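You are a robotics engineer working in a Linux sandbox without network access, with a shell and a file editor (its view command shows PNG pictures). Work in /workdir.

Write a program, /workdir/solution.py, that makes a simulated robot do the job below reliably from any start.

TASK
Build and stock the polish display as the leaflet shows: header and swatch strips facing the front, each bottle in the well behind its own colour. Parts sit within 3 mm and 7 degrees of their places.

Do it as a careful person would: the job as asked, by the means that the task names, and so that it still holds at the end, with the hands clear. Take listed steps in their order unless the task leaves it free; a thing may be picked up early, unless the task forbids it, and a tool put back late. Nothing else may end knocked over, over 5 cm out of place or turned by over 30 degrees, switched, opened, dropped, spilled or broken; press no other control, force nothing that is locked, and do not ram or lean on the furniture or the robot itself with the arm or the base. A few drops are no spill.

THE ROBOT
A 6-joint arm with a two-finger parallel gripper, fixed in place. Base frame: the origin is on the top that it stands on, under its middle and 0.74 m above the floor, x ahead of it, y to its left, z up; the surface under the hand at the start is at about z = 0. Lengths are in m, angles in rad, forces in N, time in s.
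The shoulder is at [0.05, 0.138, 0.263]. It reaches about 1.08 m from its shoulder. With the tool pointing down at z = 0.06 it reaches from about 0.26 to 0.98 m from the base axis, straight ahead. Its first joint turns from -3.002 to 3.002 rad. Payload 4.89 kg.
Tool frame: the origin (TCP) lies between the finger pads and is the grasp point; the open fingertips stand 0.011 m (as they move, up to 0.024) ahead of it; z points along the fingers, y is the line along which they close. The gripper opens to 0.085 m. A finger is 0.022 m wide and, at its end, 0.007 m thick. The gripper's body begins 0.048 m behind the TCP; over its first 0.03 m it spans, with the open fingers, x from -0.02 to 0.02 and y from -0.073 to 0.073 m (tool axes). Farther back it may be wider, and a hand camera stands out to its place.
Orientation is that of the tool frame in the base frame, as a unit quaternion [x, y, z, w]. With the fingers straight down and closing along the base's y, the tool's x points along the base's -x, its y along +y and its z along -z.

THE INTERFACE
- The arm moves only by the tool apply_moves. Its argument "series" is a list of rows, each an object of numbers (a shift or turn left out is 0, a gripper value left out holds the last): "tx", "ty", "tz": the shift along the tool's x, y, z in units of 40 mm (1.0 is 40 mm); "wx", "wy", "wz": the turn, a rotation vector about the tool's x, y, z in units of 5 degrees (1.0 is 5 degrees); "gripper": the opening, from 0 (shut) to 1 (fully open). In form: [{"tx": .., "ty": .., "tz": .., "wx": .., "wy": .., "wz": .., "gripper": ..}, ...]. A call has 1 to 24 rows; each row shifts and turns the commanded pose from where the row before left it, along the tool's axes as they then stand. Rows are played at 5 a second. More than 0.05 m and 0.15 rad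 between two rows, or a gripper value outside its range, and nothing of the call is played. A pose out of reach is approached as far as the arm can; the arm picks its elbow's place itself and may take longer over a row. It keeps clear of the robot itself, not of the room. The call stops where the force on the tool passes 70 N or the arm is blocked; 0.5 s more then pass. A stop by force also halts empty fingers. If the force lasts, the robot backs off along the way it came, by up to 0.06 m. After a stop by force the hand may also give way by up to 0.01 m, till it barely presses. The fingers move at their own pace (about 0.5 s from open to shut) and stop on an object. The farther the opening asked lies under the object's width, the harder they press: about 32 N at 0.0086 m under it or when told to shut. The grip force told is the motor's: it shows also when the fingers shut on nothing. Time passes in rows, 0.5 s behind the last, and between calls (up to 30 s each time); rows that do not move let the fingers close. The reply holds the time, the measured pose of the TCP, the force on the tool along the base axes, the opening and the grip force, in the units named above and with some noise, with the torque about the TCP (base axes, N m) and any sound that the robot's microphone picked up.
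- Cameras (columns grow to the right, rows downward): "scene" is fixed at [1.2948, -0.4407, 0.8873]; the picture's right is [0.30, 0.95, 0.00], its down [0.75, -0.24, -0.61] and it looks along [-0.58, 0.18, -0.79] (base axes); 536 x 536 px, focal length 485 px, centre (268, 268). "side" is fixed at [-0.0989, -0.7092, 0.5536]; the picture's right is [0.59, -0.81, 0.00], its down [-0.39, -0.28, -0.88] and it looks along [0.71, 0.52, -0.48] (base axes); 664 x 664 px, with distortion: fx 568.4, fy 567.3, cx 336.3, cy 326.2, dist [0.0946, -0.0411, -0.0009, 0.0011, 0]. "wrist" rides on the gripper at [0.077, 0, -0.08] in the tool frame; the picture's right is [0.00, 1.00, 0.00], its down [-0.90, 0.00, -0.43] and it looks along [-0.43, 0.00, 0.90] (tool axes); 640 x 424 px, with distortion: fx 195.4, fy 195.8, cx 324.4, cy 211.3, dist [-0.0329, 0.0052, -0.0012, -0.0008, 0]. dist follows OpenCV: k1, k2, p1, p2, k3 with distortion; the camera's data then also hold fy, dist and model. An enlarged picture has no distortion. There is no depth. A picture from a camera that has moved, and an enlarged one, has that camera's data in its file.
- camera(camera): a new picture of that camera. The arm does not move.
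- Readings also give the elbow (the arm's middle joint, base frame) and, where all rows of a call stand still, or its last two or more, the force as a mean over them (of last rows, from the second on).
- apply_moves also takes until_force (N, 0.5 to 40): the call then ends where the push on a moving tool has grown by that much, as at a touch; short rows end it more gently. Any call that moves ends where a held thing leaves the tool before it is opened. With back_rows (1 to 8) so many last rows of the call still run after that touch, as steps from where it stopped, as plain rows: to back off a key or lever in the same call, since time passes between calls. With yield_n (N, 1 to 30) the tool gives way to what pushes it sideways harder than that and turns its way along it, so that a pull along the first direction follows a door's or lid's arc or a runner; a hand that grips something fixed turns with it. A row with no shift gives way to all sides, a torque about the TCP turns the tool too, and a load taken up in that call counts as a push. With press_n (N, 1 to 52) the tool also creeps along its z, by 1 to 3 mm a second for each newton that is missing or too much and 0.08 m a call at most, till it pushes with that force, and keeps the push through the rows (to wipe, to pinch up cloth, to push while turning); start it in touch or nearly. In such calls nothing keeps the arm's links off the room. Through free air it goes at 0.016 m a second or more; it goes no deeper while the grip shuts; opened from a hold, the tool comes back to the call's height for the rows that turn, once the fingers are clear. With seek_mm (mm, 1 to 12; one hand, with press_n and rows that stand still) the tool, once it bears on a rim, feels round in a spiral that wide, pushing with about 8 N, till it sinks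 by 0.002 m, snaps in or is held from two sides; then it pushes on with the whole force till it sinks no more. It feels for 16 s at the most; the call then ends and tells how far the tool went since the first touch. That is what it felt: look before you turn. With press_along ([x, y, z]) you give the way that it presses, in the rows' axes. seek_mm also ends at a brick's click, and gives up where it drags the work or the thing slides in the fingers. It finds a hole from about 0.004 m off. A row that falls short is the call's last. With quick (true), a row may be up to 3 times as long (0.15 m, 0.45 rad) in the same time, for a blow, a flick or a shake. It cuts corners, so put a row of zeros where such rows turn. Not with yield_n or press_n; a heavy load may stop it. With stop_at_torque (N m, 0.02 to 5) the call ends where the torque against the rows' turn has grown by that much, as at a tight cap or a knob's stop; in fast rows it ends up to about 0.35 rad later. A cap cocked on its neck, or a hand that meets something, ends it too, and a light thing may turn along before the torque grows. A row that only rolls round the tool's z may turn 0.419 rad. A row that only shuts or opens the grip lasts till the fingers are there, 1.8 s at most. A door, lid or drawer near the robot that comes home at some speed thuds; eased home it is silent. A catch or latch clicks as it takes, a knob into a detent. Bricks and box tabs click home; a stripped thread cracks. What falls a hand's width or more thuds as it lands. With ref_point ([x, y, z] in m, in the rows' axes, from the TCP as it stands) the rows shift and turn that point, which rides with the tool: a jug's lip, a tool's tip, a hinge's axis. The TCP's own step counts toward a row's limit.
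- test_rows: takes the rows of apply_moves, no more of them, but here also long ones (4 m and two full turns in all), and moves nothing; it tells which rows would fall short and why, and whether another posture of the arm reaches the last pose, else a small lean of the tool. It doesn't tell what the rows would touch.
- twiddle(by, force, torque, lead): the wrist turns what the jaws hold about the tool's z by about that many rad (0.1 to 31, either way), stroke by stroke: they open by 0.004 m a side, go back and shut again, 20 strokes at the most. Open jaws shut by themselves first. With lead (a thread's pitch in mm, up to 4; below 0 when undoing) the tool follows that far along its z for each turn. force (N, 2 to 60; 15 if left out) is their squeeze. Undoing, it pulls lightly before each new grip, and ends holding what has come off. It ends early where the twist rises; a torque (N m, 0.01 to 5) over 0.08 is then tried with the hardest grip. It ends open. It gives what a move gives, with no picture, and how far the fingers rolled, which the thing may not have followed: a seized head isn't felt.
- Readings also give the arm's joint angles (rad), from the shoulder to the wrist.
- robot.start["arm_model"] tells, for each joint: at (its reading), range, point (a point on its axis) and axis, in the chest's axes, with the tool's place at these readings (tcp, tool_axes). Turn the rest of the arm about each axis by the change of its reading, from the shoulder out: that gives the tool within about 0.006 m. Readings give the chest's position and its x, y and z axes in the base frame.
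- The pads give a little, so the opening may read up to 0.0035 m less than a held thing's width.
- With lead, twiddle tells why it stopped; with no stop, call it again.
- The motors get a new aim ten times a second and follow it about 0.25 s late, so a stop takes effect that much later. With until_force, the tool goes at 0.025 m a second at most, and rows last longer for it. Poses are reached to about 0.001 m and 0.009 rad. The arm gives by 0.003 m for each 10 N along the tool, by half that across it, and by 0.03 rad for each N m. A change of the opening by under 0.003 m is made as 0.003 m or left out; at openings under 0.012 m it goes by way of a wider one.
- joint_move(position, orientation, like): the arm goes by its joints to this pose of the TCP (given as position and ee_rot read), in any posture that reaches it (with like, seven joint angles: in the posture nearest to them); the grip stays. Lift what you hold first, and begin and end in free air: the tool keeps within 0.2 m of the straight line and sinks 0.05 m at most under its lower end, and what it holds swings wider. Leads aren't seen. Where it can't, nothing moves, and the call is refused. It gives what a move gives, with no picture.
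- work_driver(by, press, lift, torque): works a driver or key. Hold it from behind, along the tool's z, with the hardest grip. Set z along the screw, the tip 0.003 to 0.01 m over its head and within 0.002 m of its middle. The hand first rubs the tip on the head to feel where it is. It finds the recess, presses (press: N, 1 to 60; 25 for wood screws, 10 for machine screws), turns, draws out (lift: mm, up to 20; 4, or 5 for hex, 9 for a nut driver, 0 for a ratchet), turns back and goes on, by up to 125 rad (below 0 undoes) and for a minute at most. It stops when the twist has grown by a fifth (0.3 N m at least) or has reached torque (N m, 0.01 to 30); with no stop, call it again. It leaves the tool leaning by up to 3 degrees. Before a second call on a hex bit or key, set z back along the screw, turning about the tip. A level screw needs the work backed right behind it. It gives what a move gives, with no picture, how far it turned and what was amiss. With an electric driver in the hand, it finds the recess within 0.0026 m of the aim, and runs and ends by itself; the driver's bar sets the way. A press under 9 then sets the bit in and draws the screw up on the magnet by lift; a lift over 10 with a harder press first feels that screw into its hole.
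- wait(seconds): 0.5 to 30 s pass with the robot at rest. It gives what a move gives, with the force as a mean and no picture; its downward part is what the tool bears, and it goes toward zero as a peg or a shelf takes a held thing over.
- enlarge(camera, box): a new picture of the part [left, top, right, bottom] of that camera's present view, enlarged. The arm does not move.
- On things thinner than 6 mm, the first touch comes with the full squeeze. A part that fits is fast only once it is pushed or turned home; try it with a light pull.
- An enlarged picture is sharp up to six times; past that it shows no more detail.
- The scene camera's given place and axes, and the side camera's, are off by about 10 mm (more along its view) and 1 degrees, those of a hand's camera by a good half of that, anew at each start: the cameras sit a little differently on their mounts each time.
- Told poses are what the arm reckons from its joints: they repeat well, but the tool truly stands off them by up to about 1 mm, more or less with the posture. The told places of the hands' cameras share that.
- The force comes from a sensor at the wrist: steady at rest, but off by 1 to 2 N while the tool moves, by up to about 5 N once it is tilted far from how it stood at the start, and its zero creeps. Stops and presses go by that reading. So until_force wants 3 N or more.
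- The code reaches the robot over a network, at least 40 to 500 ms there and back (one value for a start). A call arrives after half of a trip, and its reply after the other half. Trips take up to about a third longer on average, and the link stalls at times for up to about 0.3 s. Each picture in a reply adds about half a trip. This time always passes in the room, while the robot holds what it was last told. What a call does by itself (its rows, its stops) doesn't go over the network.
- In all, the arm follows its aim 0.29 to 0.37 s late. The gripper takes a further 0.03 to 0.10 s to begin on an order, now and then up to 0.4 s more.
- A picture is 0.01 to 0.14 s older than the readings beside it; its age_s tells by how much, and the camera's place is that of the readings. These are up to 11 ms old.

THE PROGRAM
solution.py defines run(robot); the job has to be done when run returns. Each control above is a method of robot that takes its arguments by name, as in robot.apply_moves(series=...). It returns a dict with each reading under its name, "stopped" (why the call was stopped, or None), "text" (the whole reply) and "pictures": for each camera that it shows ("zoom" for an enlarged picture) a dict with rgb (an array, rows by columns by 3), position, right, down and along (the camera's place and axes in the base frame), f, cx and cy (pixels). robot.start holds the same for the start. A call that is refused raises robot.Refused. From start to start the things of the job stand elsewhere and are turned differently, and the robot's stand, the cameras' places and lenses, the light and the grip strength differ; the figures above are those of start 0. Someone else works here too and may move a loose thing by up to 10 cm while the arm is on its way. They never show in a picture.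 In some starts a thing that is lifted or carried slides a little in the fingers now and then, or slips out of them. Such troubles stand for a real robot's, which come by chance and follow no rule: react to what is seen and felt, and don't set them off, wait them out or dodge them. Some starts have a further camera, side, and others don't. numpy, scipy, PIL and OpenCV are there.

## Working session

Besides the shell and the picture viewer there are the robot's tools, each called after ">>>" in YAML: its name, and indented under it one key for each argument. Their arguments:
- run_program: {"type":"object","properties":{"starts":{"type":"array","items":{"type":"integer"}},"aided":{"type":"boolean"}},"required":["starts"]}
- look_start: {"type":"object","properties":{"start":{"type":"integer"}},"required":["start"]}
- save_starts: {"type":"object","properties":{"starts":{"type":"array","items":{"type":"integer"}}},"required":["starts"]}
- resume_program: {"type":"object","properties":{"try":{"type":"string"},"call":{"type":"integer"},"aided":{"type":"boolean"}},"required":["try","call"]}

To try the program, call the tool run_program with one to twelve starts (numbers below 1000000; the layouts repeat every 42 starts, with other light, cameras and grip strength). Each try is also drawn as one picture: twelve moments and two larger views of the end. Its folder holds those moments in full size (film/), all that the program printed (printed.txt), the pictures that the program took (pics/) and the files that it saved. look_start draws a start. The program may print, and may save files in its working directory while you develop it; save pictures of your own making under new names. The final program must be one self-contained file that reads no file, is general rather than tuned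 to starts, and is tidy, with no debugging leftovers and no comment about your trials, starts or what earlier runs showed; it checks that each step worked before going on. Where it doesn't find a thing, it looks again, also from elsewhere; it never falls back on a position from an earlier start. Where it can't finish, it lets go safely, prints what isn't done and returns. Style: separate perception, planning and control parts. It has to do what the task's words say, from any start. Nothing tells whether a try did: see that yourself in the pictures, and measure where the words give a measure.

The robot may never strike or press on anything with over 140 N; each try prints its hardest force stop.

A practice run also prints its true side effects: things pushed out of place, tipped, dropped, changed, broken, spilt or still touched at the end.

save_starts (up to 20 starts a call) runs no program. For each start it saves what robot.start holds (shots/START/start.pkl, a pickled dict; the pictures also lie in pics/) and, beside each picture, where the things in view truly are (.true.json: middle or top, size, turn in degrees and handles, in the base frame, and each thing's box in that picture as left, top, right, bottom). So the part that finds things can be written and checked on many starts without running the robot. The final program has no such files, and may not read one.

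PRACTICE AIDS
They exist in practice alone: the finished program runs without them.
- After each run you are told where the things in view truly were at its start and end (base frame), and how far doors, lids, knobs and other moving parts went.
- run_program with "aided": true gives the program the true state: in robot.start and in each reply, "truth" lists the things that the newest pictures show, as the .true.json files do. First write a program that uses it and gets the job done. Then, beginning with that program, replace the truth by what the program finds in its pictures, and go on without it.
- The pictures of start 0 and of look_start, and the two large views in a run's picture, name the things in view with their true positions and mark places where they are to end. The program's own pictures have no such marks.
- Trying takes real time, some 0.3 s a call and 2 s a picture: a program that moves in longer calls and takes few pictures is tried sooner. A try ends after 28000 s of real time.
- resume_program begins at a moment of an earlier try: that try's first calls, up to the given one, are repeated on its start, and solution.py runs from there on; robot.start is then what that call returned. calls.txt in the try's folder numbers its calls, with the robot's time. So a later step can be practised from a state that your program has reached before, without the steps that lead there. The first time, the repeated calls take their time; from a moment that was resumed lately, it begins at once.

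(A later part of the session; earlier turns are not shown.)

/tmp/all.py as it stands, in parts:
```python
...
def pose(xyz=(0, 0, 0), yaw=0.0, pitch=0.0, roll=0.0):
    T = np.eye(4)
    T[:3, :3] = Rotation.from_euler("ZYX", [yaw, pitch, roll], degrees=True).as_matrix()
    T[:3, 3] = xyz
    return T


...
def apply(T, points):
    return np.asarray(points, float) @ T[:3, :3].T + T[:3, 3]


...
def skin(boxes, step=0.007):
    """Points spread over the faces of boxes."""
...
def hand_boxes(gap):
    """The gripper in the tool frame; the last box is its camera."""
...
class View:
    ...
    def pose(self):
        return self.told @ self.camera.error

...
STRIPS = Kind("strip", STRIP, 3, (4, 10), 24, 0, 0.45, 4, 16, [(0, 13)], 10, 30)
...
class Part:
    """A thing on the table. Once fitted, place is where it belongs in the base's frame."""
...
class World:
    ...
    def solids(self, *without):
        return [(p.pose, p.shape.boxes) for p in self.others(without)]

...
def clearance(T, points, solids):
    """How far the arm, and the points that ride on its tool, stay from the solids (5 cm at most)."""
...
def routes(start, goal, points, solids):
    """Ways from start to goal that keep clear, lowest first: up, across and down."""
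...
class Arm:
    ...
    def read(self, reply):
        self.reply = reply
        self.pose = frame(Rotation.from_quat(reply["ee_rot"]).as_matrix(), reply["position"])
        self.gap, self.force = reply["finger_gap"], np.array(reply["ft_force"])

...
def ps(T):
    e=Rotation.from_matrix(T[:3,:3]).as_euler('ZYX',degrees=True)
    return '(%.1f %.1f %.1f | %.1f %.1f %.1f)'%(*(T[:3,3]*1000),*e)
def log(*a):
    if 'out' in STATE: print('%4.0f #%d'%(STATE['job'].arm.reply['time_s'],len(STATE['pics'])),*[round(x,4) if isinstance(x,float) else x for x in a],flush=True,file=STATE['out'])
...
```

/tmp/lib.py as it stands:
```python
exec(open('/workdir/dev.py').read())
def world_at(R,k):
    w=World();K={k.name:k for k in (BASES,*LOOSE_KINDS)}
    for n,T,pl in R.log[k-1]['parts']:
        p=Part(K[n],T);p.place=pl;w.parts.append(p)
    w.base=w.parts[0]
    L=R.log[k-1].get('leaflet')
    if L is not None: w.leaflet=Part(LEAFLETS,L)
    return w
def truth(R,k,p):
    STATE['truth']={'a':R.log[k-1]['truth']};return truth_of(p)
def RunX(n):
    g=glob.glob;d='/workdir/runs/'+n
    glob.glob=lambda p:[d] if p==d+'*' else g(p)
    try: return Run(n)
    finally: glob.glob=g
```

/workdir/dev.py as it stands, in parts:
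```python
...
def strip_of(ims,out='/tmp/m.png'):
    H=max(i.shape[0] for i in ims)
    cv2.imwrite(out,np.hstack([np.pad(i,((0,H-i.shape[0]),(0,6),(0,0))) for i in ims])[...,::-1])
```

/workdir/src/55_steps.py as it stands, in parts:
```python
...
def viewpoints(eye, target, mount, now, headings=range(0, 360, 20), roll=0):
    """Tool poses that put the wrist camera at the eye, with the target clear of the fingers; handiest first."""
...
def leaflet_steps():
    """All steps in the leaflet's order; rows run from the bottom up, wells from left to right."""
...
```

>>> run_program:
  starts: [4,13,29,33,20,17,1,14]
  aided: true

```text
start 4: the program ran to its end; ended at 1037 s after 761 calls; force stops 0; side effects: none; picture: runs/024_start4/film.png
truly, at the start (base frame, m): display base middle [0.623, -0.196, 0.01], turned -3.0 degrees; stepped side middle [0.915, -0.219, 0.061], turned -3.0 degrees; display tier middle [0.956, -0.424, 0.023], turned -3.0 degrees; stepped side middle [1.012, -0.276, 0.061], turned -3.0 degrees; display tier middle [0.926, -0.331, 0.023], turned -7.0 degrees; header panel middle [0.967, -0.168, 0.065], turned -3.0 degrees; red lacquer bottle middle [0.201, -0.166, 0.042], turned 1.0 degrees; pink lacquer bottle middle [0.368, -0.169, 0.042], turned 59.0 degrees; orange lacquer bottle middle [0.282, -0.381, 0.042], turned 1.0 degrees; yellow lacquer bottle middle [0.203, -0.31, 0.042], turned 1.0 degrees; cream swatch strip middle [0.617, -0.35, 0.017], turned -8.0 degrees; purple lacquer bottle middle [0.36, -0.38, 0.042], turned 1.0 degrees; blue lacquer bottle middle [0.281, -0.309, 0.042], turned 1.0 degrees; teal lacquer bottle middle [0.202, -0.238, 0.042], turned 1.0 degrees; green lacquer bottle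 middle [0.28, -0.237, 0.042], turned 1.0 degrees; silver swatch strip middle [0.607, -0.417, 0.017], turned -8.0 degrees
truly, at the end (base frame, m): display base middle [0.623, -0.196, 0.01], turned -3.0 degrees; stepped side middle [0.513, -0.162, 0.063], turned 87.0 degrees; display tier middle [0.626, -0.15, 0.097], turned -3.0 degrees; stepped side middle [0.737, -0.174, 0.063], turned 87.0 degrees; display tier middle [0.623, -0.206, 0.062], turned -3.0 degrees; header panel middle [0.628, -0.112, 0.149], turned -3.0 degrees; red lacquer bottle middle [0.548, -0.251, 0.048], turned -33.0 degrees; pink lacquer bottle middle [0.597, -0.254, 0.048], turned 11.0 degrees; orange lacquer bottle middle [0.644, -0.256, 0.048], turned -18.0 degrees; yellow lacquer bottle middle [0.692, -0.259, 0.048], turned -3.0 degrees; cream swatch strip middle [0.618, -0.281, 0.025], turned -3.0 degrees; purple lacquer bottle middle [0.551, -0.196, 0.097], turned -21.0 degrees; blue lacquer bottle middle [0.6, -0.198, 0.097], turned -15.0 degrees; teal lacquer bottle middle [0.647, -0.199, 0.097], turned 163.0 degrees; green lacquer bottle middle [0.696, -0.202, 0.097], turned 150.0 degrees; silver swatch strip middle [0.622, -0.225, 0.074], turned -3.0 degrees
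bottom strip: it is not in the fingers
bottle 2 of the middle row: it is not in the fingers
The display is built and stocked.

start 13: the program ran to its end; ended at 946 s after 748 calls; force stops 0; side effects: none; picture: runs/024_start13/film.png
truly, at the start (base frame, m): display base middle [0.639, -0.217, 0.01], turned 6.0 degrees; stepped side middle [0.9, -0.209, 0.061], turned 2.0 degrees; display tier middle [0.956, -0.41, 0.023], turned 2.0 degrees; stepped side middle [1.002, -0.259, 0.061], turned 2.0 degrees; display tier middle [0.923, -0.343, 0.023], turned 2.0 degrees; header panel middle [0.949, -0.155, 0.065], turned 2.0 degrees; red lacquer bottle middle [0.254, -0.163, 0.042], turned 0.0 degrees; pink lacquer bottle middle [0.41, -0.162, 0.042], turned 0.0 degrees; orange lacquer bottle middle [0.334, -0.378, 0.042], turned 0.0 degrees; yellow lacquer bottle middle [0.255, -0.307, 0.042], turned 0.0 degrees; cream swatch strip middle [0.64, -0.359, 0.017], turned 0.0 degrees; purple lacquer bottle middle [0.412, -0.378, 0.042], turned 0.0 degrees; blue lacquer bottle middle [0.333, -0.306, 0.042], turned 0.0 degrees; teal lacquer bottle middle [0.255, -0.235, 0.042], turned 0.0 degrees; green lacquer bottle middle [0.333, -0.234, 0.042], turned 0.0 degrees; silver swatch strip middle [0.64, -0.427, 0.017], turned 0.0 degrees
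truly, at the end (base frame, m): display base middle [0.639, -0.217, 0.01], turned 6.0 degrees; stepped side middle [0.524, -0.201, 0.063], turned 96.0 degrees; display tier middle [0.634, -0.171, 0.097], turned 6.0 degrees; stepped side middle [0.747, -0.177, 0.063], turned 96.0 degrees; display tier middle [0.641, -0.227, 0.062], turned 7.0 degrees; header panel middle [0.631, -0.132, 0.149], turned 6.0 degrees; red lacquer bottle middle [0.574, -0.283, 0.048], turned -24.0 degrees; pink lacquer bottle middle [0.621, -0.279, 0.048], turned -38.0 degrees; orange lacquer bottle middle [0.67, -0.273, 0.048], turned -9.0 degrees; yellow lacquer bottle middle [0.717, -0.267, 0.048], turned -8.0 degrees; cream swatch strip middle [0.648, -0.301, 0.025], turned 6.0 degrees; purple lacquer bottle middle [0.569, -0.228, 0.097], turned -24.0 degrees; blue lacquer bottle middle [0.616, -0.223, 0.097], turned 158.0 degrees; teal lacquer bottle middle [0.663, -0.217, 0.097], turned 172.0 degrees; green lacquer bottle middle [0.712, -0.212, 0.097], turned -23.0 degrees; silver swatch strip middle [0.643, -0.246, 0.074], turned 7.0 degrees
middle strip: it is not in the fingers
The display is built and stocked.

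start 29: the program ran to its end; ended at 1343 s after 897 calls; force stops 0; side effects: none; picture: runs/024_start29/film.png
truly, at the start (base frame, m): display base middle [0.636, -0.198, 0.01], turned -175.0 degrees; stepped side middle [0.921, -0.206, 0.061], turned -5.0 degrees; display tier middle [0.983, -0.426, 0.023], turned 174.0 degrees; stepped side middle [1.015, -0.268, 0.061], turned -5.0 degrees; display tier middle [0.98, -0.323, 0.023], turned 175.0 degrees; header panel middle [0.975, -0.158, 0.065], turned -5.0 degrees; red lacquer bottle middle [0.234, -0.182, 0.042], turned 0.0 degrees; pink lacquer bottle middle [0.39, -0.182, 0.042], turned 0.0 degrees; orange lacquer bottle middle [0.311, -0.398, 0.042], turned 0.0 degrees; yellow lacquer bottle middle [0.233, -0.326, 0.042], turned 0.0 degrees; cream swatch strip middle [0.633, -0.353, 0.017], turned 1.0 degrees; purple lacquer bottle middle [0.389, -0.398, 0.042], turned 0.0 degrees; blue lacquer bottle middle [0.311, -0.326, 0.042], turned 0.0 degrees; teal lacquer bottle middle [0.234, -0.254, 0.042], turned 0.0 degrees; green lacquer bottle middle [0.312, -0.254, 0.042], turned 0.0 degrees; silver swatch strip middle [0.635, -0.421, 0.017], turned 1.0 degrees
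truly, at the end (base frame, m): display base middle [0.636, -0.198, 0.01], turned -175.0 degrees; stepped side middle [0.751, -0.216, 0.063], turned -85.0 degrees; display tier middle [0.64, -0.232, 0.104], turned -175.0 degrees; stepped side middle [0.528, -0.236, 0.063], turned -85.0 degrees; display tier middle [0.637, -0.189, 0.062], turned -175.0 degrees; header panel middle [0.975, -0.158, 0.065], turned -5.0 degrees; red lacquer bottle middle [0.234, -0.182, 0.042], turned 0.0 degrees; pink lacquer bottle middle [0.39, -0.182, 0.042], turned 0.0 degrees; orange lacquer bottle middle [0.311, -0.398, 0.042], turned 0.0 degrees; yellow lacquer bottle middle [0.233, -0.326, 0.042], turned 0.0 degrees; cream swatch strip middle [0.629, -0.113, 0.025], turned -175.0 degrees; purple lacquer bottle middle [0.389, -0.398, 0.042], turned 0.0 degrees; blue lacquer bottle middle [0.311, -0.326, 0.042], turned 0.0 degrees; teal lacquer bottle middle [0.234, -0.254, 0.042], turned 0.0 degrees; green lacquer bottle middle [0.312, -0.254, 0.042], turned 0.0 degrees; silver swatch strip middle [0.635, -0.168, 0.074], turned -175.0 degrees
top strip: it was moved
top strip: the fingers met something beside it
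top strip: it is not in the fingers
Stopped: strict
Not done: top strip

start 33: the program ran to its end; ended at 1883 s after 1333 calls; force stops 8, the hardest at 139 N; side effects: staff pile was pushed out of place; staff tee was pushed out of place; picture: runs/024_start33/film.png
truly, at the start (base frame, m): display base middle [0.691, -0.271, 0.01], turned -180.0 degrees; stepped side middle [0.929, -0.268, 0.061], turned -2.0 degrees; display tier middle [0.97, -0.473, 0.023], turned -2.0 degrees; stepped side middle [1.026, -0.325, 0.061], turned -2.0 degrees; display tier middle [0.974, -0.39, 0.023], turned -2.0 degrees; header panel middle [0.981, -0.217, 0.065], turned -2.0 degrees; red lacquer bottle middle [0.224, -0.225, 0.042], turned 2.0 degrees; pink lacquer bottle middle [0.391, -0.228, 0.042], turned 162.0 degrees; orange lacquer bottle middle [0.308, -0.439, 0.042], turned 2.0 degrees; yellow lacquer bottle middle [0.228, -0.369, 0.042], turned 2.0 degrees; cream swatch strip middle [0.64, -0.408, 0.017], turned 1.0 degrees; purple lacquer bottle middle [0.386, -0.437, 0.042], turned 2.0 degrees; blue lacquer bottle middle [0.306, -0.367, 0.042], turned 2.0 degrees; teal lacquer bottle middle [0.226, -0.297, 0.042], turned 2.0 degrees; green lacquer bottle middle [0.304, -0.295, 0.042], turned 2.0 degrees; silver swatch strip middle [0.642, -0.476, 0.017], turned 1.0 degrees
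truly, at the end (base frame, m): display base middle [0.694, -0.274, 0.01], turned 179.0 degrees; stepped side middle [0.806, -0.304, 0.063], turned -91.0 degrees; display tier middle [0.694, -0.321, 0.097], turned 179.0 degrees; stepped side middle [0.582, -0.301, 0.063], turned -91.0 degrees; display tier middle [0.694, -0.265, 0.062], turned 179.0 degrees; header panel middle [1.102, -0.442, 0.018], turned 27.0 degrees; red lacquer bottle middle [0.226, -0.228, 0.042], turned 0.0 degrees; pink lacquer bottle middle [0.393, -0.234, 0.042], turned 161.0 degrees; orange lacquer bottle middle [0.306, -0.444, 0.042], turned 1.0 degrees; yellow lacquer bottle middle [0.227, -0.372, 0.042], turned 0.0 degrees; cream swatch strip middle [0.694, -0.21, 0.022], turned 179.0 degrees; purple lacquer bottle middle [0.384, -0.443, 0.042], turned 1.0 degrees; blue lacquer bottle middle [0.305, -0.372, 0.042], turned 1.0 degrees; teal lacquer bottle middle [0.227, -0.3, 0.042], turned 0.0 degrees; green lacquer bottle middle [0.305, -0.3, 0.042], turned 1.0 degrees; silver swatch strip middle [0.695, -0.245, 0.074], turned 179.0 degrees
middle tier: it is not in the fingers
bottom strip: it is not in the fingers
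middle strip: the display was not found
middle strip: the display was not found
middle strip: the display was not found
middle strip: the display was not found
top strip: the display was not found
top strip: the display was not found
top strip: the display was not found
top strip: the display was not found
bottom strip: there is no way to take it
bottom strip: there is no way to take it
bottom strip: there is no way to take it
bottom strip: there is no way to take it
Stopped: strict
Not done: bottom strip

start 20: the program ran to its end; ended at 1154 s after 771 calls; force stops 0; side effects: none; picture: runs/024_start20/film.png
truly, at the start (base frame, m): display base middle [0.58, -0.228, 0.01], turned 0.0 degrees; stepped side middle [0.871, -0.204, 0.061], turned -1.0 degrees; display tier middle [0.918, -0.408, 0.023], turned -1.0 degrees; stepped side middle [0.97, -0.258, 0.061], turned -1.0 degrees; display tier middle [0.867, -0.321, 0.023], turned 177.0 degrees; header panel middle [0.922, -0.152, 0.065], turned -1.0 degrees; red lacquer bottle middle [0.211, -0.166, 0.042], turned -1.0 degrees; pink lacquer bottle middle [0.367, -0.168, 0.042], turned -1.0 degrees; orange lacquer bottle middle [0.286, -0.383, 0.042], turned -1.0 degrees; yellow lacquer bottle middle [0.209, -0.31, 0.042], turned -1.0 degrees; cream swatch strip middle [0.59, -0.359, 0.017], turned 0.0 degrees; purple lacquer bottle middle [0.364, -0.384, 0.042], turned -1.0 degrees; blue lacquer bottle middle [0.287, -0.311, 0.042], turned -1.0 degrees; teal lacquer bottle middle [0.21, -0.238, 0.042], turned -1.0 degrees; green lacquer bottle middle [0.288, -0.239, 0.042], turned -1.0 degrees; silver swatch strip middle [0.59, -0.427, 0.017], turned 0.0 degrees
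truly, at the end (base frame, m): display base middle [0.58, -0.228, 0.01], turned 0.0 degrees; stepped side middle [0.468, -0.201, 0.063], turned 90.0 degrees; display tier middle [0.58, -0.182, 0.097], turned 0.0 degrees; stepped side middle [0.692, -0.199, 0.063], turned 90.0 degrees; display tier middle [0.581, -0.239, 0.062], turned 0.0 degrees; header panel middle [0.581, -0.142, 0.149], turned 0.0 degrees; red lacquer bottle middle [0.509, -0.287, 0.048], turned -31.0 degrees; pink lacquer bottle middle [0.556, -0.287, 0.048], turned 135.0 degrees; orange lacquer bottle middle [0.605, -0.287, 0.048], turned -15.0 degrees; yellow lacquer bottle middle [0.652, -0.287, 0.048], turned -16.0 degrees; cream swatch strip middle [0.581, -0.313, 0.025], turned 0.0 degrees; purple lacquer bottle middle [0.509, -0.232, 0.097], turned -30.0 degrees; blue lacquer bottle middle [0.556, -0.232, 0.097], turned 163.0 degrees; teal lacquer bottle middle [0.605, -0.231, 0.097], turned 163.0 degrees; green lacquer bottle middle [0.652, -0.232, 0.097], turned 149.0 degrees; silver swatch strip middle [0.581, -0.258, 0.074], turned 0.0 degrees
left side: it is not in the fingers
bottom strip: it is not in the fingers
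The display is built and stocked.

start 17: the program ran to its end; ended at 920 s after 752 calls; force stops 0; side effects: none; picture: runs/024_start17/film.png
truly, at the start (base frame, m): display base middle [0.502, 0.149, 0.01], turned 47.0 degrees; stepped side middle [0.732, 0.371, 0.061], turned 45.0 degrees; display tier middle [0.91, 0.262, 0.023], turned 45.0 degrees; stepped side middle [0.84, 0.404, 0.061], turned 45.0 degrees; display tier middle [0.852, 0.321, 0.023], turned 45.0 degrees; header panel middle [0.73, 0.444, 0.065], turned 45.0 degrees; red lacquer bottle middle [0.219, -0.119, 0.042], turned 43.0 degrees; pink lacquer bottle middle [0.333, -0.013, 0.042], turned 43.0 degrees; orange lacquer bottle middle [0.424, -0.224, 0.042], turned 43.0 degrees; yellow lacquer bottle middle [0.317, -0.224, 0.042], turned 43.0 degrees; cream swatch strip middle [0.645, 0.079, 0.017], turned 46.0 degrees; purple lacquer bottle middle [0.481, -0.171, 0.042], turned 43.0 degrees; blue lacquer bottle middle [0.375, -0.171, 0.042], turned 43.0 degrees; teal lacquer bottle middle [0.268, -0.172, 0.042], turned 43.0 degrees; green lacquer bottle middle [0.325, -0.118, 0.042], turned 43.0 degrees; silver swatch strip middle [0.694, 0.032, 0.017], turned 46.0 degrees
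truly, at the end (base frame, m): display base middle [0.502, 0.15, 0.01], turned 47.0 degrees; stepped side middle [0.405, 0.087, 0.063], turned 137.0 degrees; display tier middle [0.469, 0.181, 0.097], turned 47.0 degrees; stepped side middle [0.558, 0.251, 0.063], turned 137.0 degrees; display tier middle [0.509, 0.143, 0.062], turned 47.0 degrees; header panel middle [0.439, 0.208, 0.149], turned 47.0 degrees; red lacquer bottle middle [0.495, 0.056, 0.048], turned 45.0 degrees; pink lacquer bottle middle [0.529, 0.091, 0.048], turned 29.0 degrees; orange lacquer bottle middle [0.562, 0.128, 0.048], turned 45.0 degrees; yellow lacquer bottle middle [0.594, 0.162, 0.048], turned 60.0 degrees; cream swatch strip middle [0.564, 0.092, 0.025], turned 47.0 degrees; purple lacquer bottle middle [0.456, 0.095, 0.097], turned 44.0 degrees; blue lacquer bottle middle [0.488, 0.131, 0.097], turned -135.0 degrees; teal lacquer bottle middle [0.521, 0.165, 0.097], turned 60.0 degrees; green lacquer bottle middle [0.554, 0.2, 0.097], turned 45.0 degrees; silver swatch strip middle [0.523, 0.13, 0.074], turned 47.0 degrees
bottom strip: it is not in the fingers
The display is built and stocked.

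start 1: the program ran to its end; ended at 1072 s after 770 calls; force stops 0; side effects: none; picture: runs/024_start1/film.png
truly, at the start (base frame, m): display base middle [0.573, -0.257, 0.01], turned -1.0 degrees; stepped side middle [0.882, -0.258, 0.061], turned -3.0 degrees; display tier middle [0.941, -0.481, 0.023], turned 12.0 degrees; stepped side middle [0.978, -0.317, 0.061], turned -3.0 degrees; display tier middle [0.924, -0.381, 0.023], turned -3.0 degrees; header panel middle [0.935, -0.209, 0.065], turned -3.0 degrees; red lacquer bottle middle [0.173, -0.24, 0.042], turned 10.0 degrees; pink lacquer bottle middle [0.327, -0.214, 0.042], turned 10.0 degrees; orange lacquer bottle middle [0.287, -0.44, 0.042], turned 10.0 degrees; yellow lacquer bottle middle [0.197, -0.382, 0.042], turned 10.0 degrees; cream swatch strip middle [0.573, -0.41, 0.017], turned 4.0 degrees; purple lacquer bottle middle [0.363, -0.427, 0.042], turned 10.0 degrees; blue lacquer bottle middle [0.274, -0.369, 0.042], turned 10.0 degrees; teal lacquer bottle middle [0.185, -0.311, 0.042], turned 10.0 degrees; green lacquer bottle middle [0.262, -0.298, 0.042], turned 10.0 degrees; silver swatch strip middle [0.578, -0.478, 0.017], turned 4.0 degrees
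truly, at the end (base frame, m): display base middle [0.573, -0.257, 0.01], turned -1.0 degrees; stepped side middle [0.462, -0.228, 0.063], turned 89.0 degrees; display tier middle [0.575, -0.211, 0.097], turned -1.0 degrees; stepped side middle [0.686, -0.231, 0.063], turned 89.0 degrees; display tier middle [0.574, -0.268, 0.062], turned -1.0 degrees; header panel middle [0.574, -0.173, 0.149], turned -1.0 degrees; red lacquer bottle middle [0.501, -0.315, 0.048], turned 8.0 degrees; pink lacquer bottle middle [0.548, -0.316, 0.048], turned -21.0 degrees; orange lacquer bottle middle [0.597, -0.317, 0.048], turned -6.0 degrees; yellow lacquer bottle middle [0.644, -0.318, 0.048], turned 9.0 degrees; cream swatch strip middle [0.572, -0.342, 0.025], turned -1.0 degrees; purple lacquer bottle middle [0.502, -0.261, 0.097], turned -6.0 degrees; blue lacquer bottle middle [0.55, -0.261, 0.097], turned -6.0 degrees; teal lacquer bottle middle [0.598, -0.262, 0.097], turned 3.0 degrees; green lacquer bottle middle [0.646, -0.261, 0.097], turned 174.0 degrees; silver swatch strip middle [0.573, -0.287, 0.074], turned -1.0 degrees
bottom strip: it is not in the fingers
bottle 1 of the top row: it is not in the fingers
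The display is built and stocked.

start 14: the program ran to its end; ended at 1164 s after 752 calls; force stops 0; side effects: none; picture: runs/024_start14/film.png
truly, at the start (base frame, m): display base middle [0.664, -0.213, 0.01], turned -6.0 degrees; stepped side middle [0.931, -0.22, 0.061], turned 6.0 degrees; display tier middle [1.002, -0.417, 0.023], turned 6.0 degrees; stepped side middle [1.036, -0.262, 0.061], turned 6.0 degrees; display tier middle [0.993, -0.334, 0.023], turned 6.0 degrees; header panel middle [0.976, -0.162, 0.065], turned 6.0 degrees; red lacquer bottle middle [0.294, -0.183, 0.042], turned -5.0 degrees; pink lacquer bottle middle [0.45, -0.195, 0.042], turned -5.0 degrees; orange lacquer bottle middle [0.355, -0.404, 0.042], turned -5.0 degrees; yellow lacquer bottle middle [0.283, -0.326, 0.042], turned -5.0 degrees; cream swatch strip middle [0.684, -0.361, 0.017], turned -1.0 degrees; purple lacquer bottle middle [0.432, -0.41, 0.042], turned -5.0 degrees; blue lacquer bottle middle [0.36, -0.332, 0.042], turned -5.0 degrees; teal lacquer bottle middle [0.288, -0.254, 0.042], turned -5.0 degrees; green lacquer bottle middle [0.366, -0.26, 0.042], turned -5.0 degrees; silver swatch strip middle [0.683, -0.429, 0.017], turned -1.0 degrees
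truly, at the end (base frame, m): display base middle [0.664, -0.213, 0.01], turned -6.0 degrees; stepped side middle [0.556, -0.174, 0.063], turned 84.0 degrees; display tier middle [0.67, -0.167, 0.097], turned -6.0 degrees; stepped side middle [0.779, -0.197, 0.063], turned 84.0 degrees; display tier middle [0.664, -0.223, 0.062], turned -6.0 degrees; header panel middle [0.673, -0.131, 0.149], turned -6.0 degrees; red lacquer bottle middle [0.587, -0.263, 0.048], turned -40.0 degrees; pink lacquer bottle middle [0.634, -0.27, 0.048], turned -55.0 degrees; orange lacquer bottle middle [0.682, -0.274, 0.048], turned -25.0 degrees; yellow lacquer bottle middle [0.729, -0.279, 0.048], turned -26.0 degrees; cream swatch strip middle [0.655, -0.297, 0.025], turned -6.0 degrees; purple lacquer bottle middle [0.593, -0.21, 0.097], turned -41.0 degrees; blue lacquer bottle middle [0.641, -0.214, 0.097], turned 140.0 degrees; teal lacquer bottle middle [0.689, -0.218, 0.097], turned 140.0 degrees; green lacquer bottle middle [0.736, -0.223, 0.097], turned -41.0 degrees; silver swatch strip middle [0.661, -0.242, 0.074], turned -6.0 degrees
middle strip: it is not in the fingers
header: it needs a closer look
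The display is built and stocked.
```

```bash
cd /workdir && grep -v "part \|  print\|  cam " runs/024_start33/log.txt | sed -n '/pick bottom strip/,$p' | cut -c1-190 | head -75; grep -n -i "stop" runs/024_start33/calls.txt | cut -c1-220 | head -30
```

```text
 321 #81 pick bottom strip (640.5 -408.3 4.1 | 1.5 -0.1 1.8) grasp (-4.3 0.0 39.3 | 0.0 -10.0 180.0) 0.0
 333 #82   confirm strip (0.0 0.1 -0.0 | -0.0 -0.0 -0.0) 0.77
 341 #85   in hand 3 (-0.1 -0.5 -0.2 | 0.1 0.2 0.1) 0.67
 341 #85     truth cream [-0.93  0.02  0.31] yaw -0.4 tilt 2
 355 #85   LOST at (689.8 -191.6 42.7 | 180.0 -0.3 -0.1) 0.0 None
 357 #85 SETBACK bottom strip it is not in the fingers (695.7 -192.8 132.9 | 179.9 -10.4 179.8) 0.016
 401 #86     TRUTH elsewhere header panel [0.98, -0.23, 0.064] -2.0 13
 401 #86     TRUTH tilt header panel [0.98, -0.23, 0.064] -2.0 13
 406 #88   below (0.0 -0.0 0.0 | -0.0 0.0 -0.0) False 0.0
 418 #90   confirm strip (0.0 0.0 0.0 | -0.0 0.0 0.0) 0.0
 418 #90 zone [ 0.69 -0.19  0.04] ['strip', 'fallen strip'] [('strip', 0.54), ('strip', 0.47)]
 450 #95   study strip (682.8 -29.5 7.6 | 19.4 -0.1 3.0) 0.1086 False [-0.68 -0.7  -0.76]
 460 #97 zone [ 0.69 -0.19  0.04] ['strip', 'fallen strip'] []
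 482 #99 zone [ 0.69 -0.14 -0.  ] ['strip', 'fallen strip'] [('strip', 0.51)]
 522 #104   study strip (650.2 -33.2 16.7 | 24.5 -0.1 -1.3) 0.1302 False [-0.88 -0.89 -0.94]
 532 #106 zone [ 1.02 -0.17  0.  ] ['strip', 'fallen strip'] []
 557 #108 zone [ 0.36 -0.17 -0.  ] ['strip', 'fallen strip'] [('strip', 0.81), ('strip', 0.54), ('strip', 0.46)]
 613 #113   study strip (178.9 -318.6 9.4 | 90.7 0.7 25.5) 0.2918 False [-0.22 -0.22 -0.21]
 639 #118   study strip (307.9 -174.4 1.6 | -179.6 0.2 11.6) 0.2035 False [-0.68 -0.65 -0.61]
 649 #120 zone [ 0.69 -0.42  0.  ] ['strip', 'fallen strip'] [('strip', 0.67), ('strip', 0.67), ('strip', 0.55), ('strip', 0.47)]
 690 #125   study strip (668.5 -376.7 6.7 | -179.8 -0.2 -28.3) 0.317 False [-0.2  -0.19 -0.18]
 706 #127 zone [ 1.02 -0.47  0.  ] ['strip', 'fallen strip'] []
 730 #129 zone [ 0.36 -0.47  0.  ] ['strip', 'fallen strip'] [('strip', 0.82), ('strip', 0.62), ('strip', 0.49), ('strip', 0.47)]
 778 #134   study strip (175.5 -329.0 0.4 | 90.0 -1.2 24.8) 0.305 False [-0.98 -0.95 -0.93]
 793 #137     TRUTH tilt stepped side [0.808, -0.301, 0.063] -90.0 4
 799 #138     TRUTH elsewhere cream swatch strip [0.692, -0.209, 0.022] 180.0 90
 799 #138     TRUTH tilt cream swatch strip [0.692, -0.209, 0.022] 180.0 90
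 799 #139   study strip (432.5 -320.5 7.0 | 90.0 3.1 -5.1) 0.2284 False [-0.54 -0.51 -0.46]
 799 #139 pick middle strip (642.2 -476.4 3.9 | 1.5 -0.1 1.1) grasp (-4.3 0.0 39.3 | 0.0 -10.0 180.0) 0.0
 808 #140   confirm strip (-0.1 -0.1 0.0 | -0.0 0.0 0.0) 0.85
 815 #143   in hand 3 (-0.0 -0.5 -0.2 | -0.1 0.3 -0.1) 0.63
 815 #143     truth silver [-0.77  0.76  0.57] yaw -0.3 tilt 0
 826 #143     TRUTH tilt header panel [0.981, -0.231, 0.064] -2.0 15
 826 #145   display (-1.4 3.4 -0.0 | -0.7 0.0 -0.0) 0.21
 831 #145     TRUTH tilt header panel [0.981, -0.229, 0.064] -2.0 13
 831 #145     TRUTH tilt silver swatch strip [0.768, -0.15, 0.3] 159.0 13
 844 #149 SETBACK middle strip the display was not found (832.3 -268.1 331.4 | -99.9 0.4 -179.8) 0.004
 864 #149   down (0.1 -0.5 2.6 | -0.3 -0.4 0.2) [-1.3 -0.1  2.6] [0.01, -0.34, 0.01] stopped in row 14:
 882 #149   seek (0.0 -0.7 0.4 | -0.7 -0.3 0.1) [-1.3 -0.9  8.8] [0.09, -0.41, 0.27]
 904 #151     TRUTH tilt header panel [0.981, -0.23, 0.064] -2.0 14
 904 #152   below (-0.2 1.1 -0.3 | -0.5 -0.0 1.3) True 0.53
 904 #152   seated (48.2 233.9 -57.9 | -179.1 -0.1 2.5) 0.53 [-57.68 246.23 179.08]
 904 #152     truth silver [-0.9  -0.92  0.93] yaw 0.1 tilt 0
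 904 #152 pick middle strip (641.9 -475.5 3.6 | 0.9 -0.1 2.4) grasp (4.3 -0.0 39.3 | 180.0 -10.0 180.0) 0.0
 916 #152     TRUTH tilt header panel [0.981, -0.23, 0.065] -2.0 13
 916 #153   confirm strip (-1.3 -0.4 0.1 | 0.2 -0.0 0.0) 0.62
 924 #156   in hand 3 (1.0 -0.1 -0.4 | 0.2 0.4 -0.2) 0.57
 924 #156     truth silver [-0.45  0.33  0.17] yaw 0.2 tilt 1
 935 #158   display (-1.5 3.2 -0.0 | -0.1 -0.0 -0.0) 0.17
 939 #158     TRUTH tilt silver swatch strip [0.616, -0.148, 0.302] -160.0 11
 950 #160     TRUTH tilt silver swatch strip [0.547, -0.274, 0.304] -100.0 10
 954 #162 SETBACK middle strip the display was not found (759.3 -396.0 330.7 | 39.9 0.5 179.8) 0.004
 971 #162   down (0.3 0.0 -0.4 | -0.2 0.2 0.0) [0.1 0.  7.7] [0.09, 0.01, 0.0] 
1000 #165   below (0.1 1.8 -0.2 | -0.4 0.0 1.3) True 0.55
1000 #165   seated (49.4 232.5 -57.9 | -179.3 -0.0 3.8) 0.55 [-57.75 245.44 179.32]
1000 #165     truth silver [ 0.29 -1.01  1.02] yaw 0.3 tilt 0
1000 #165 pick middle strip (640.7 -474.1 3.6 | 0.7 -0.0 3.7) grasp (-2.2 0.0 38.6 | 0.0 -5.0 180.0) 0.0
1015 #166   confirm strip (0.0 -0.2 0.1 | 0.1 0.0 0.0) 0.81
1023 #169   in hand 3 (0.1 -0.6 0.4 | -0.0 0.2 -0.1) 0.62
1023 #169     truth silver [-0.16  0.4  -0.35] yaw 0.3 tilt 3
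1034 #171   display (-1.3 3.4 -0.0 | -0.8 -0.0 -0.0) 0.22
1038 #171     TRUTH tilt silver swatch strip [0.765, -0.147, 0.301] 160.0 6
1052 #175 SETBACK middle strip the display was not found (833.1 -268.6 331.8 | -100.3 0.6 179.9) 0.004
1072 #175   down (-0.2 -1.7 0.5 | 0.0 -0.1 -0.1) [-1.6  0.8  7.9] [0.12, 0.05, 0.04] 
1095 #178   below (-0.7 0.4 -0.1 | -0.0 -0.1 -0.6) True 0.57
1095 #178   seated (50.1 232.3 -57.9 | -179.2 -0.1 3.2) 0.57 [-57.69 245.26 179.23]
1095 #178     truth silver [-0.01 -0.35  0.97] yaw 0.2 tilt 0
1095 #178 pick middle strip (640.0 -473.9 3.6 | 0.8 -0.1 3.1) grasp (-6.4 0.0 39.8 | 0.0 -15.0 180.0) 0.0
1112 #179   confirm strip (0.4 -0.9 0.1 | 0.1 0.0 0.0) 0.68
1120 #182   in hand 3 (-0.2 -0.5 0.2 | 0.2 0.6 0.1) 0.61
1120 #182     truth silver [-0.31  0.11  0.59] yaw -0.1 tilt 3
1130 #184   display (-1.4 3.3 0.0 | -0.6 -0.0 -0.0) 0.23
1135 #184     TRUTH tilt silver swatch strip [0.766, -0.149, 0.3] 160.0 16
1148 #188 SETBACK middle strip the display was not found (833.2 -267.6 331.2 | -99.9 0.5 -179.7) 0.004
1169 #188   down (-1.2 0.1 3.5 | -0.0 0.0 0.1) [-0.6 -0.8  2. ] [0.05, -0.06, 0.05] stopped in row 14:
```

```bash
cd /workdir && ls runs/024_start33 runs/024_start33/film | head -30; awk '{ if ($0 ~ /./) print }' runs/024_start33/calls.txt | sed -n '1,3p;262,300p' | cut -c1-200; grep "SURVEY" runs/024_start33/log.txt
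```

```text
runs/024_start33:
calls.txt
film
film.png
log.pkl
log.txt
pics
printed.txt
solution.py

runs/024_start33/film:
00_0s.png
01_64s.png
02_123s.png
03_204s.png
04_286s.png
05_451s.png
06_641s.png
07_938s.png
08_1102s.png
09_1355s.png
10_1587s.png
11_1883s.png
1 1.5 s apply_moves
2 2.6 s wait
3 2.7 s enlarge
262 393.6 s apply_moves
263 394.7 s wait
264 394.8 s enlarge
265 395.0 s test_rows
266 397.6 s apply_moves
267 397.7 s test_rows
268 399.8 s apply_moves
269 400.9 s wait
270 401.0 s enlarge
271 401.2 s test_rows
272 405.3 s apply_moves
273 406.4 s wait
274 406.5 s enlarge
275 410.8 s test_rows
276 413.7 s apply_moves
277 414.7 s wait
278 414.8 s enlarge
279 415.0 s test_rows
280 417.3 s apply_moves
281 418.4 s wait
282 418.5 s enlarge
283 427.9 s enlarge
284 428.1 s enlarge
285 428.8 s test_rows
286 433.5 s apply_moves
287 434.6 s wait
288 434.7 s enlarge
289 435.3 s test_rows
290 440.8 s apply_moves
291 442.3 s apply_moves
292 443.4 s wait
293 443.5 s enlarge
294 443.8 s test_rows
295 449.5 s apply_moves
296 450.5 s wait
297 450.6 s enlarge
298 451.8 s test_rows
299 455.3 s apply_moves
300 456.4 s wait
 110 #28 SURVEY base (690.9 -270.6 -0.1 | -179.8 0.0 0.0) 0.49 leaflet ('(96.8 -140.6 3.4 | 175.1 0.0 -29.8)', 0.44) ['scene', 'side']
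```

View /workdir/runs/024_start33/film.png

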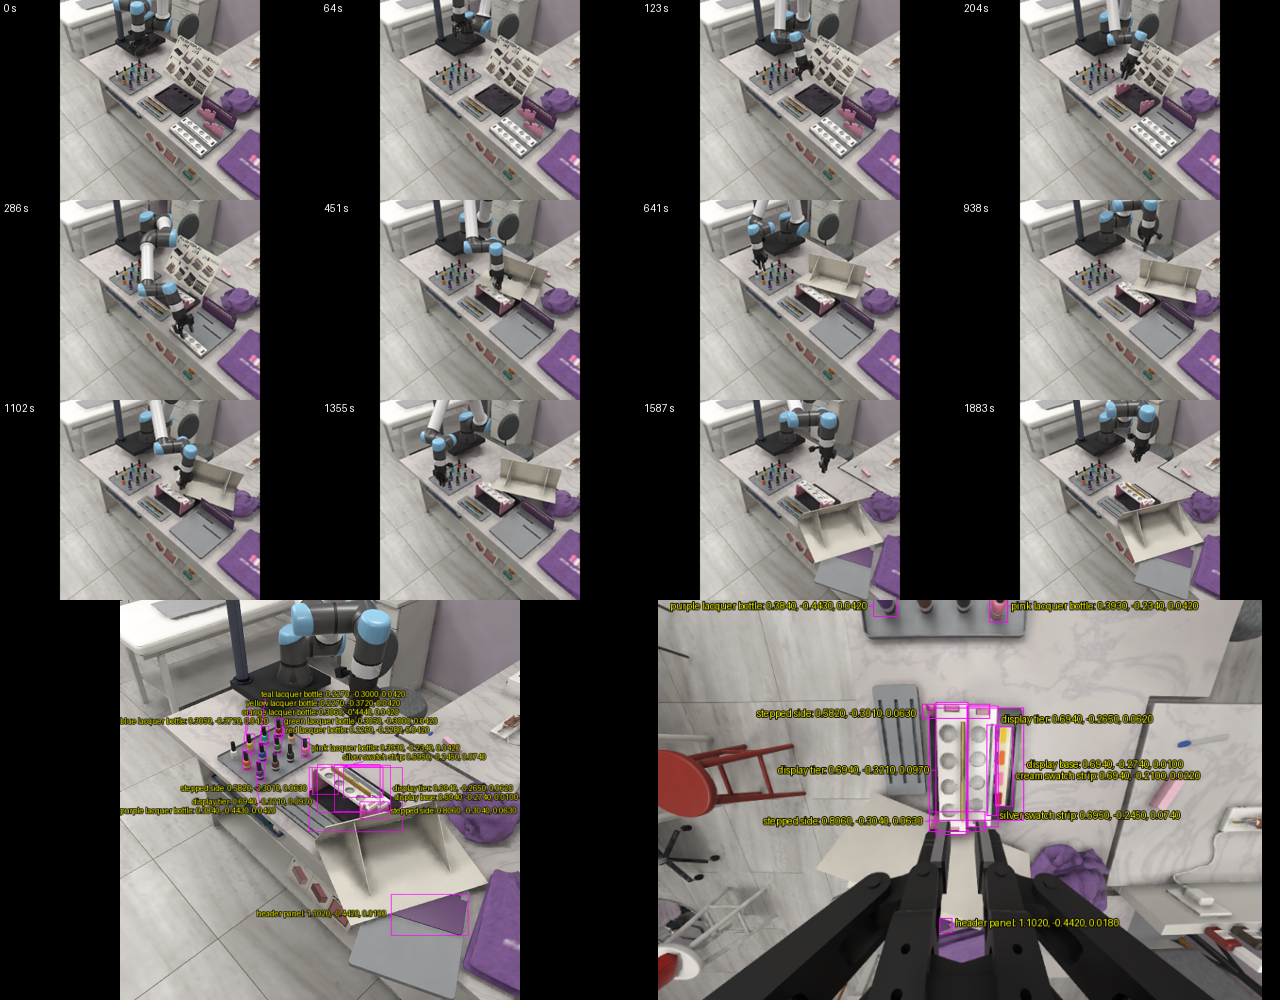

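```bash
cd /workdir && sed -n '244,262p' runs/024_start33/calls.txt | tr '\n' ';'; cat > /tmp/d6.py <<'E'
exec(open('/tmp/lib.py').read())
R=RunX('024_start33')
w=world_at(R,85);L=w.leaflet.pose;F=L@pose(roll=-Rotation.from_matrix(L[:3,:3]).as_euler('ZYX',degrees=True)[2])
print(ps(L))
for k in (86,87,88): print(k,R.log[k-1]['tag'],ps(inv(F)@R.log[k-1]['tool']))
# which poses would the first close view have tried
p=Part(STRIPS,w.base.pose@leaflet_steps()[4].place);mount=pose((0.077,0,-0.08));now=pose((0.6957,-0.1928,0.1329),179.9,-10.4,179.8)
mid=apply(p.pose,Z*.0125);facing=np.degrees(np.arctan2(p.pose[1,1],p.pose[0,1]))
for eye in ((0.23,0,0.2),(0.16,0,0.25),(0.12,0,0.3)):
    for T in viewpoints(apply(pose((*mid[:2],p.pose[2,3]),facing+180),eye),mid,mount,now):
        pts=skin(hand_boxes(0.016),0.012)
        print(eye,ps(inv(F)@T),'%.3f'%clearance(T,pts,w.solids()),next(routes(now,T,pts,w.solids()),None) is not None)
ims=[cv2.imread('/workdir/runs/024_start33/film/%s.png'%n)[...,::-1] for n in ('05_451s','10_1587s')]
print(ims[0].shape)
s=cv2.imread(glob.glob('/workdir/runs/024_start33/pics/000_side.png')[0])[...,::-1]
strip_of([cv2.resize(ims[1][250:480,200:480],None,fx=2,fy=2),s[100:560,100:600]])
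E
python /tmp/d6.py
```

```text
244 358.0 s test_rows;245 362.7 s apply_moves;246 362.9 s test_rows;247 367.4 s apply_moves;248 367.6 s test_rows;249 373.1 s apply_moves;250 376.1 s apply_moves;251 377.6 s test_rows;252 380.9 s apply_moves;253 381.0 s test_rows;254 384.4 s apply_moves;255 384.5 s test_rows;256 387.1 s apply_moves;257 387.6 s test_rows;258 389.6 s apply_moves;259 389.8 s test_rows;260 391.6 s apply_moves;261 391.7 s test_rows;262 393.6 s apply_moves;(593.6 -130.3 3.2 | -4.72 0.04 -29.81)
86 close_views (29.5 11.4 244.1 | 43.12 7.90 -178.36)
87 close_views (284.5 -121.4 165.4 | 65.22 24.32 -179.60)
88 close_views (52.4 -281.5 120.4 | 4.73 -7.03 179.77)
(0.23, 0, 0.2) (147.9 187.6 120.1 | -175.28 -6.93 -180.00) -0.010 True
(0.23, 0, 0.2) (173.9 156.8 152.9 | 164.72 15.82 179.99) -0.010 True
(0.23, 0, 0.2) (15.0 176.6 120.0 | 4.72 -7.07 180.00) -0.010 True
(0.23, 0, 0.2) (106.1 193.4 101.2 | -155.29 -29.70 -179.98) -0.001 False
(0.16, 0, 0.25) (153.7 117.8 170.1 | -175.28 -6.95 -180.00) -0.010 True
(0.16, 0, 0.25) (169.1 89.9 187.4 | 164.72 6.03 179.99) -0.010 True
(0.16, 0, 0.25) (128.1 131.1 157.4 | -155.29 -19.93 -179.98) -0.010 True
(0.16, 0, 0.25) (165.9 56.6 203.9 | 144.71 16.46 179.98) 0.001 True
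(0.12, 0, 0.3) (166.2 51.7 230.4 | 164.72 1.17 179.99) 0.037 True
(0.12, 0, 0.3) (156.9 77.9 220.1 | -175.28 -6.95 -180.00) 0.009 True
(0.12, 0, 0.3) (161.8 22.0 240.4 | 144.72 8.06 179.98) 0.050 True
(0.12, 0, 0.3) (139.0 94.8 211.6 | -155.29 -15.08 -179.98) -0.010 True
(400, 640, 3)
```

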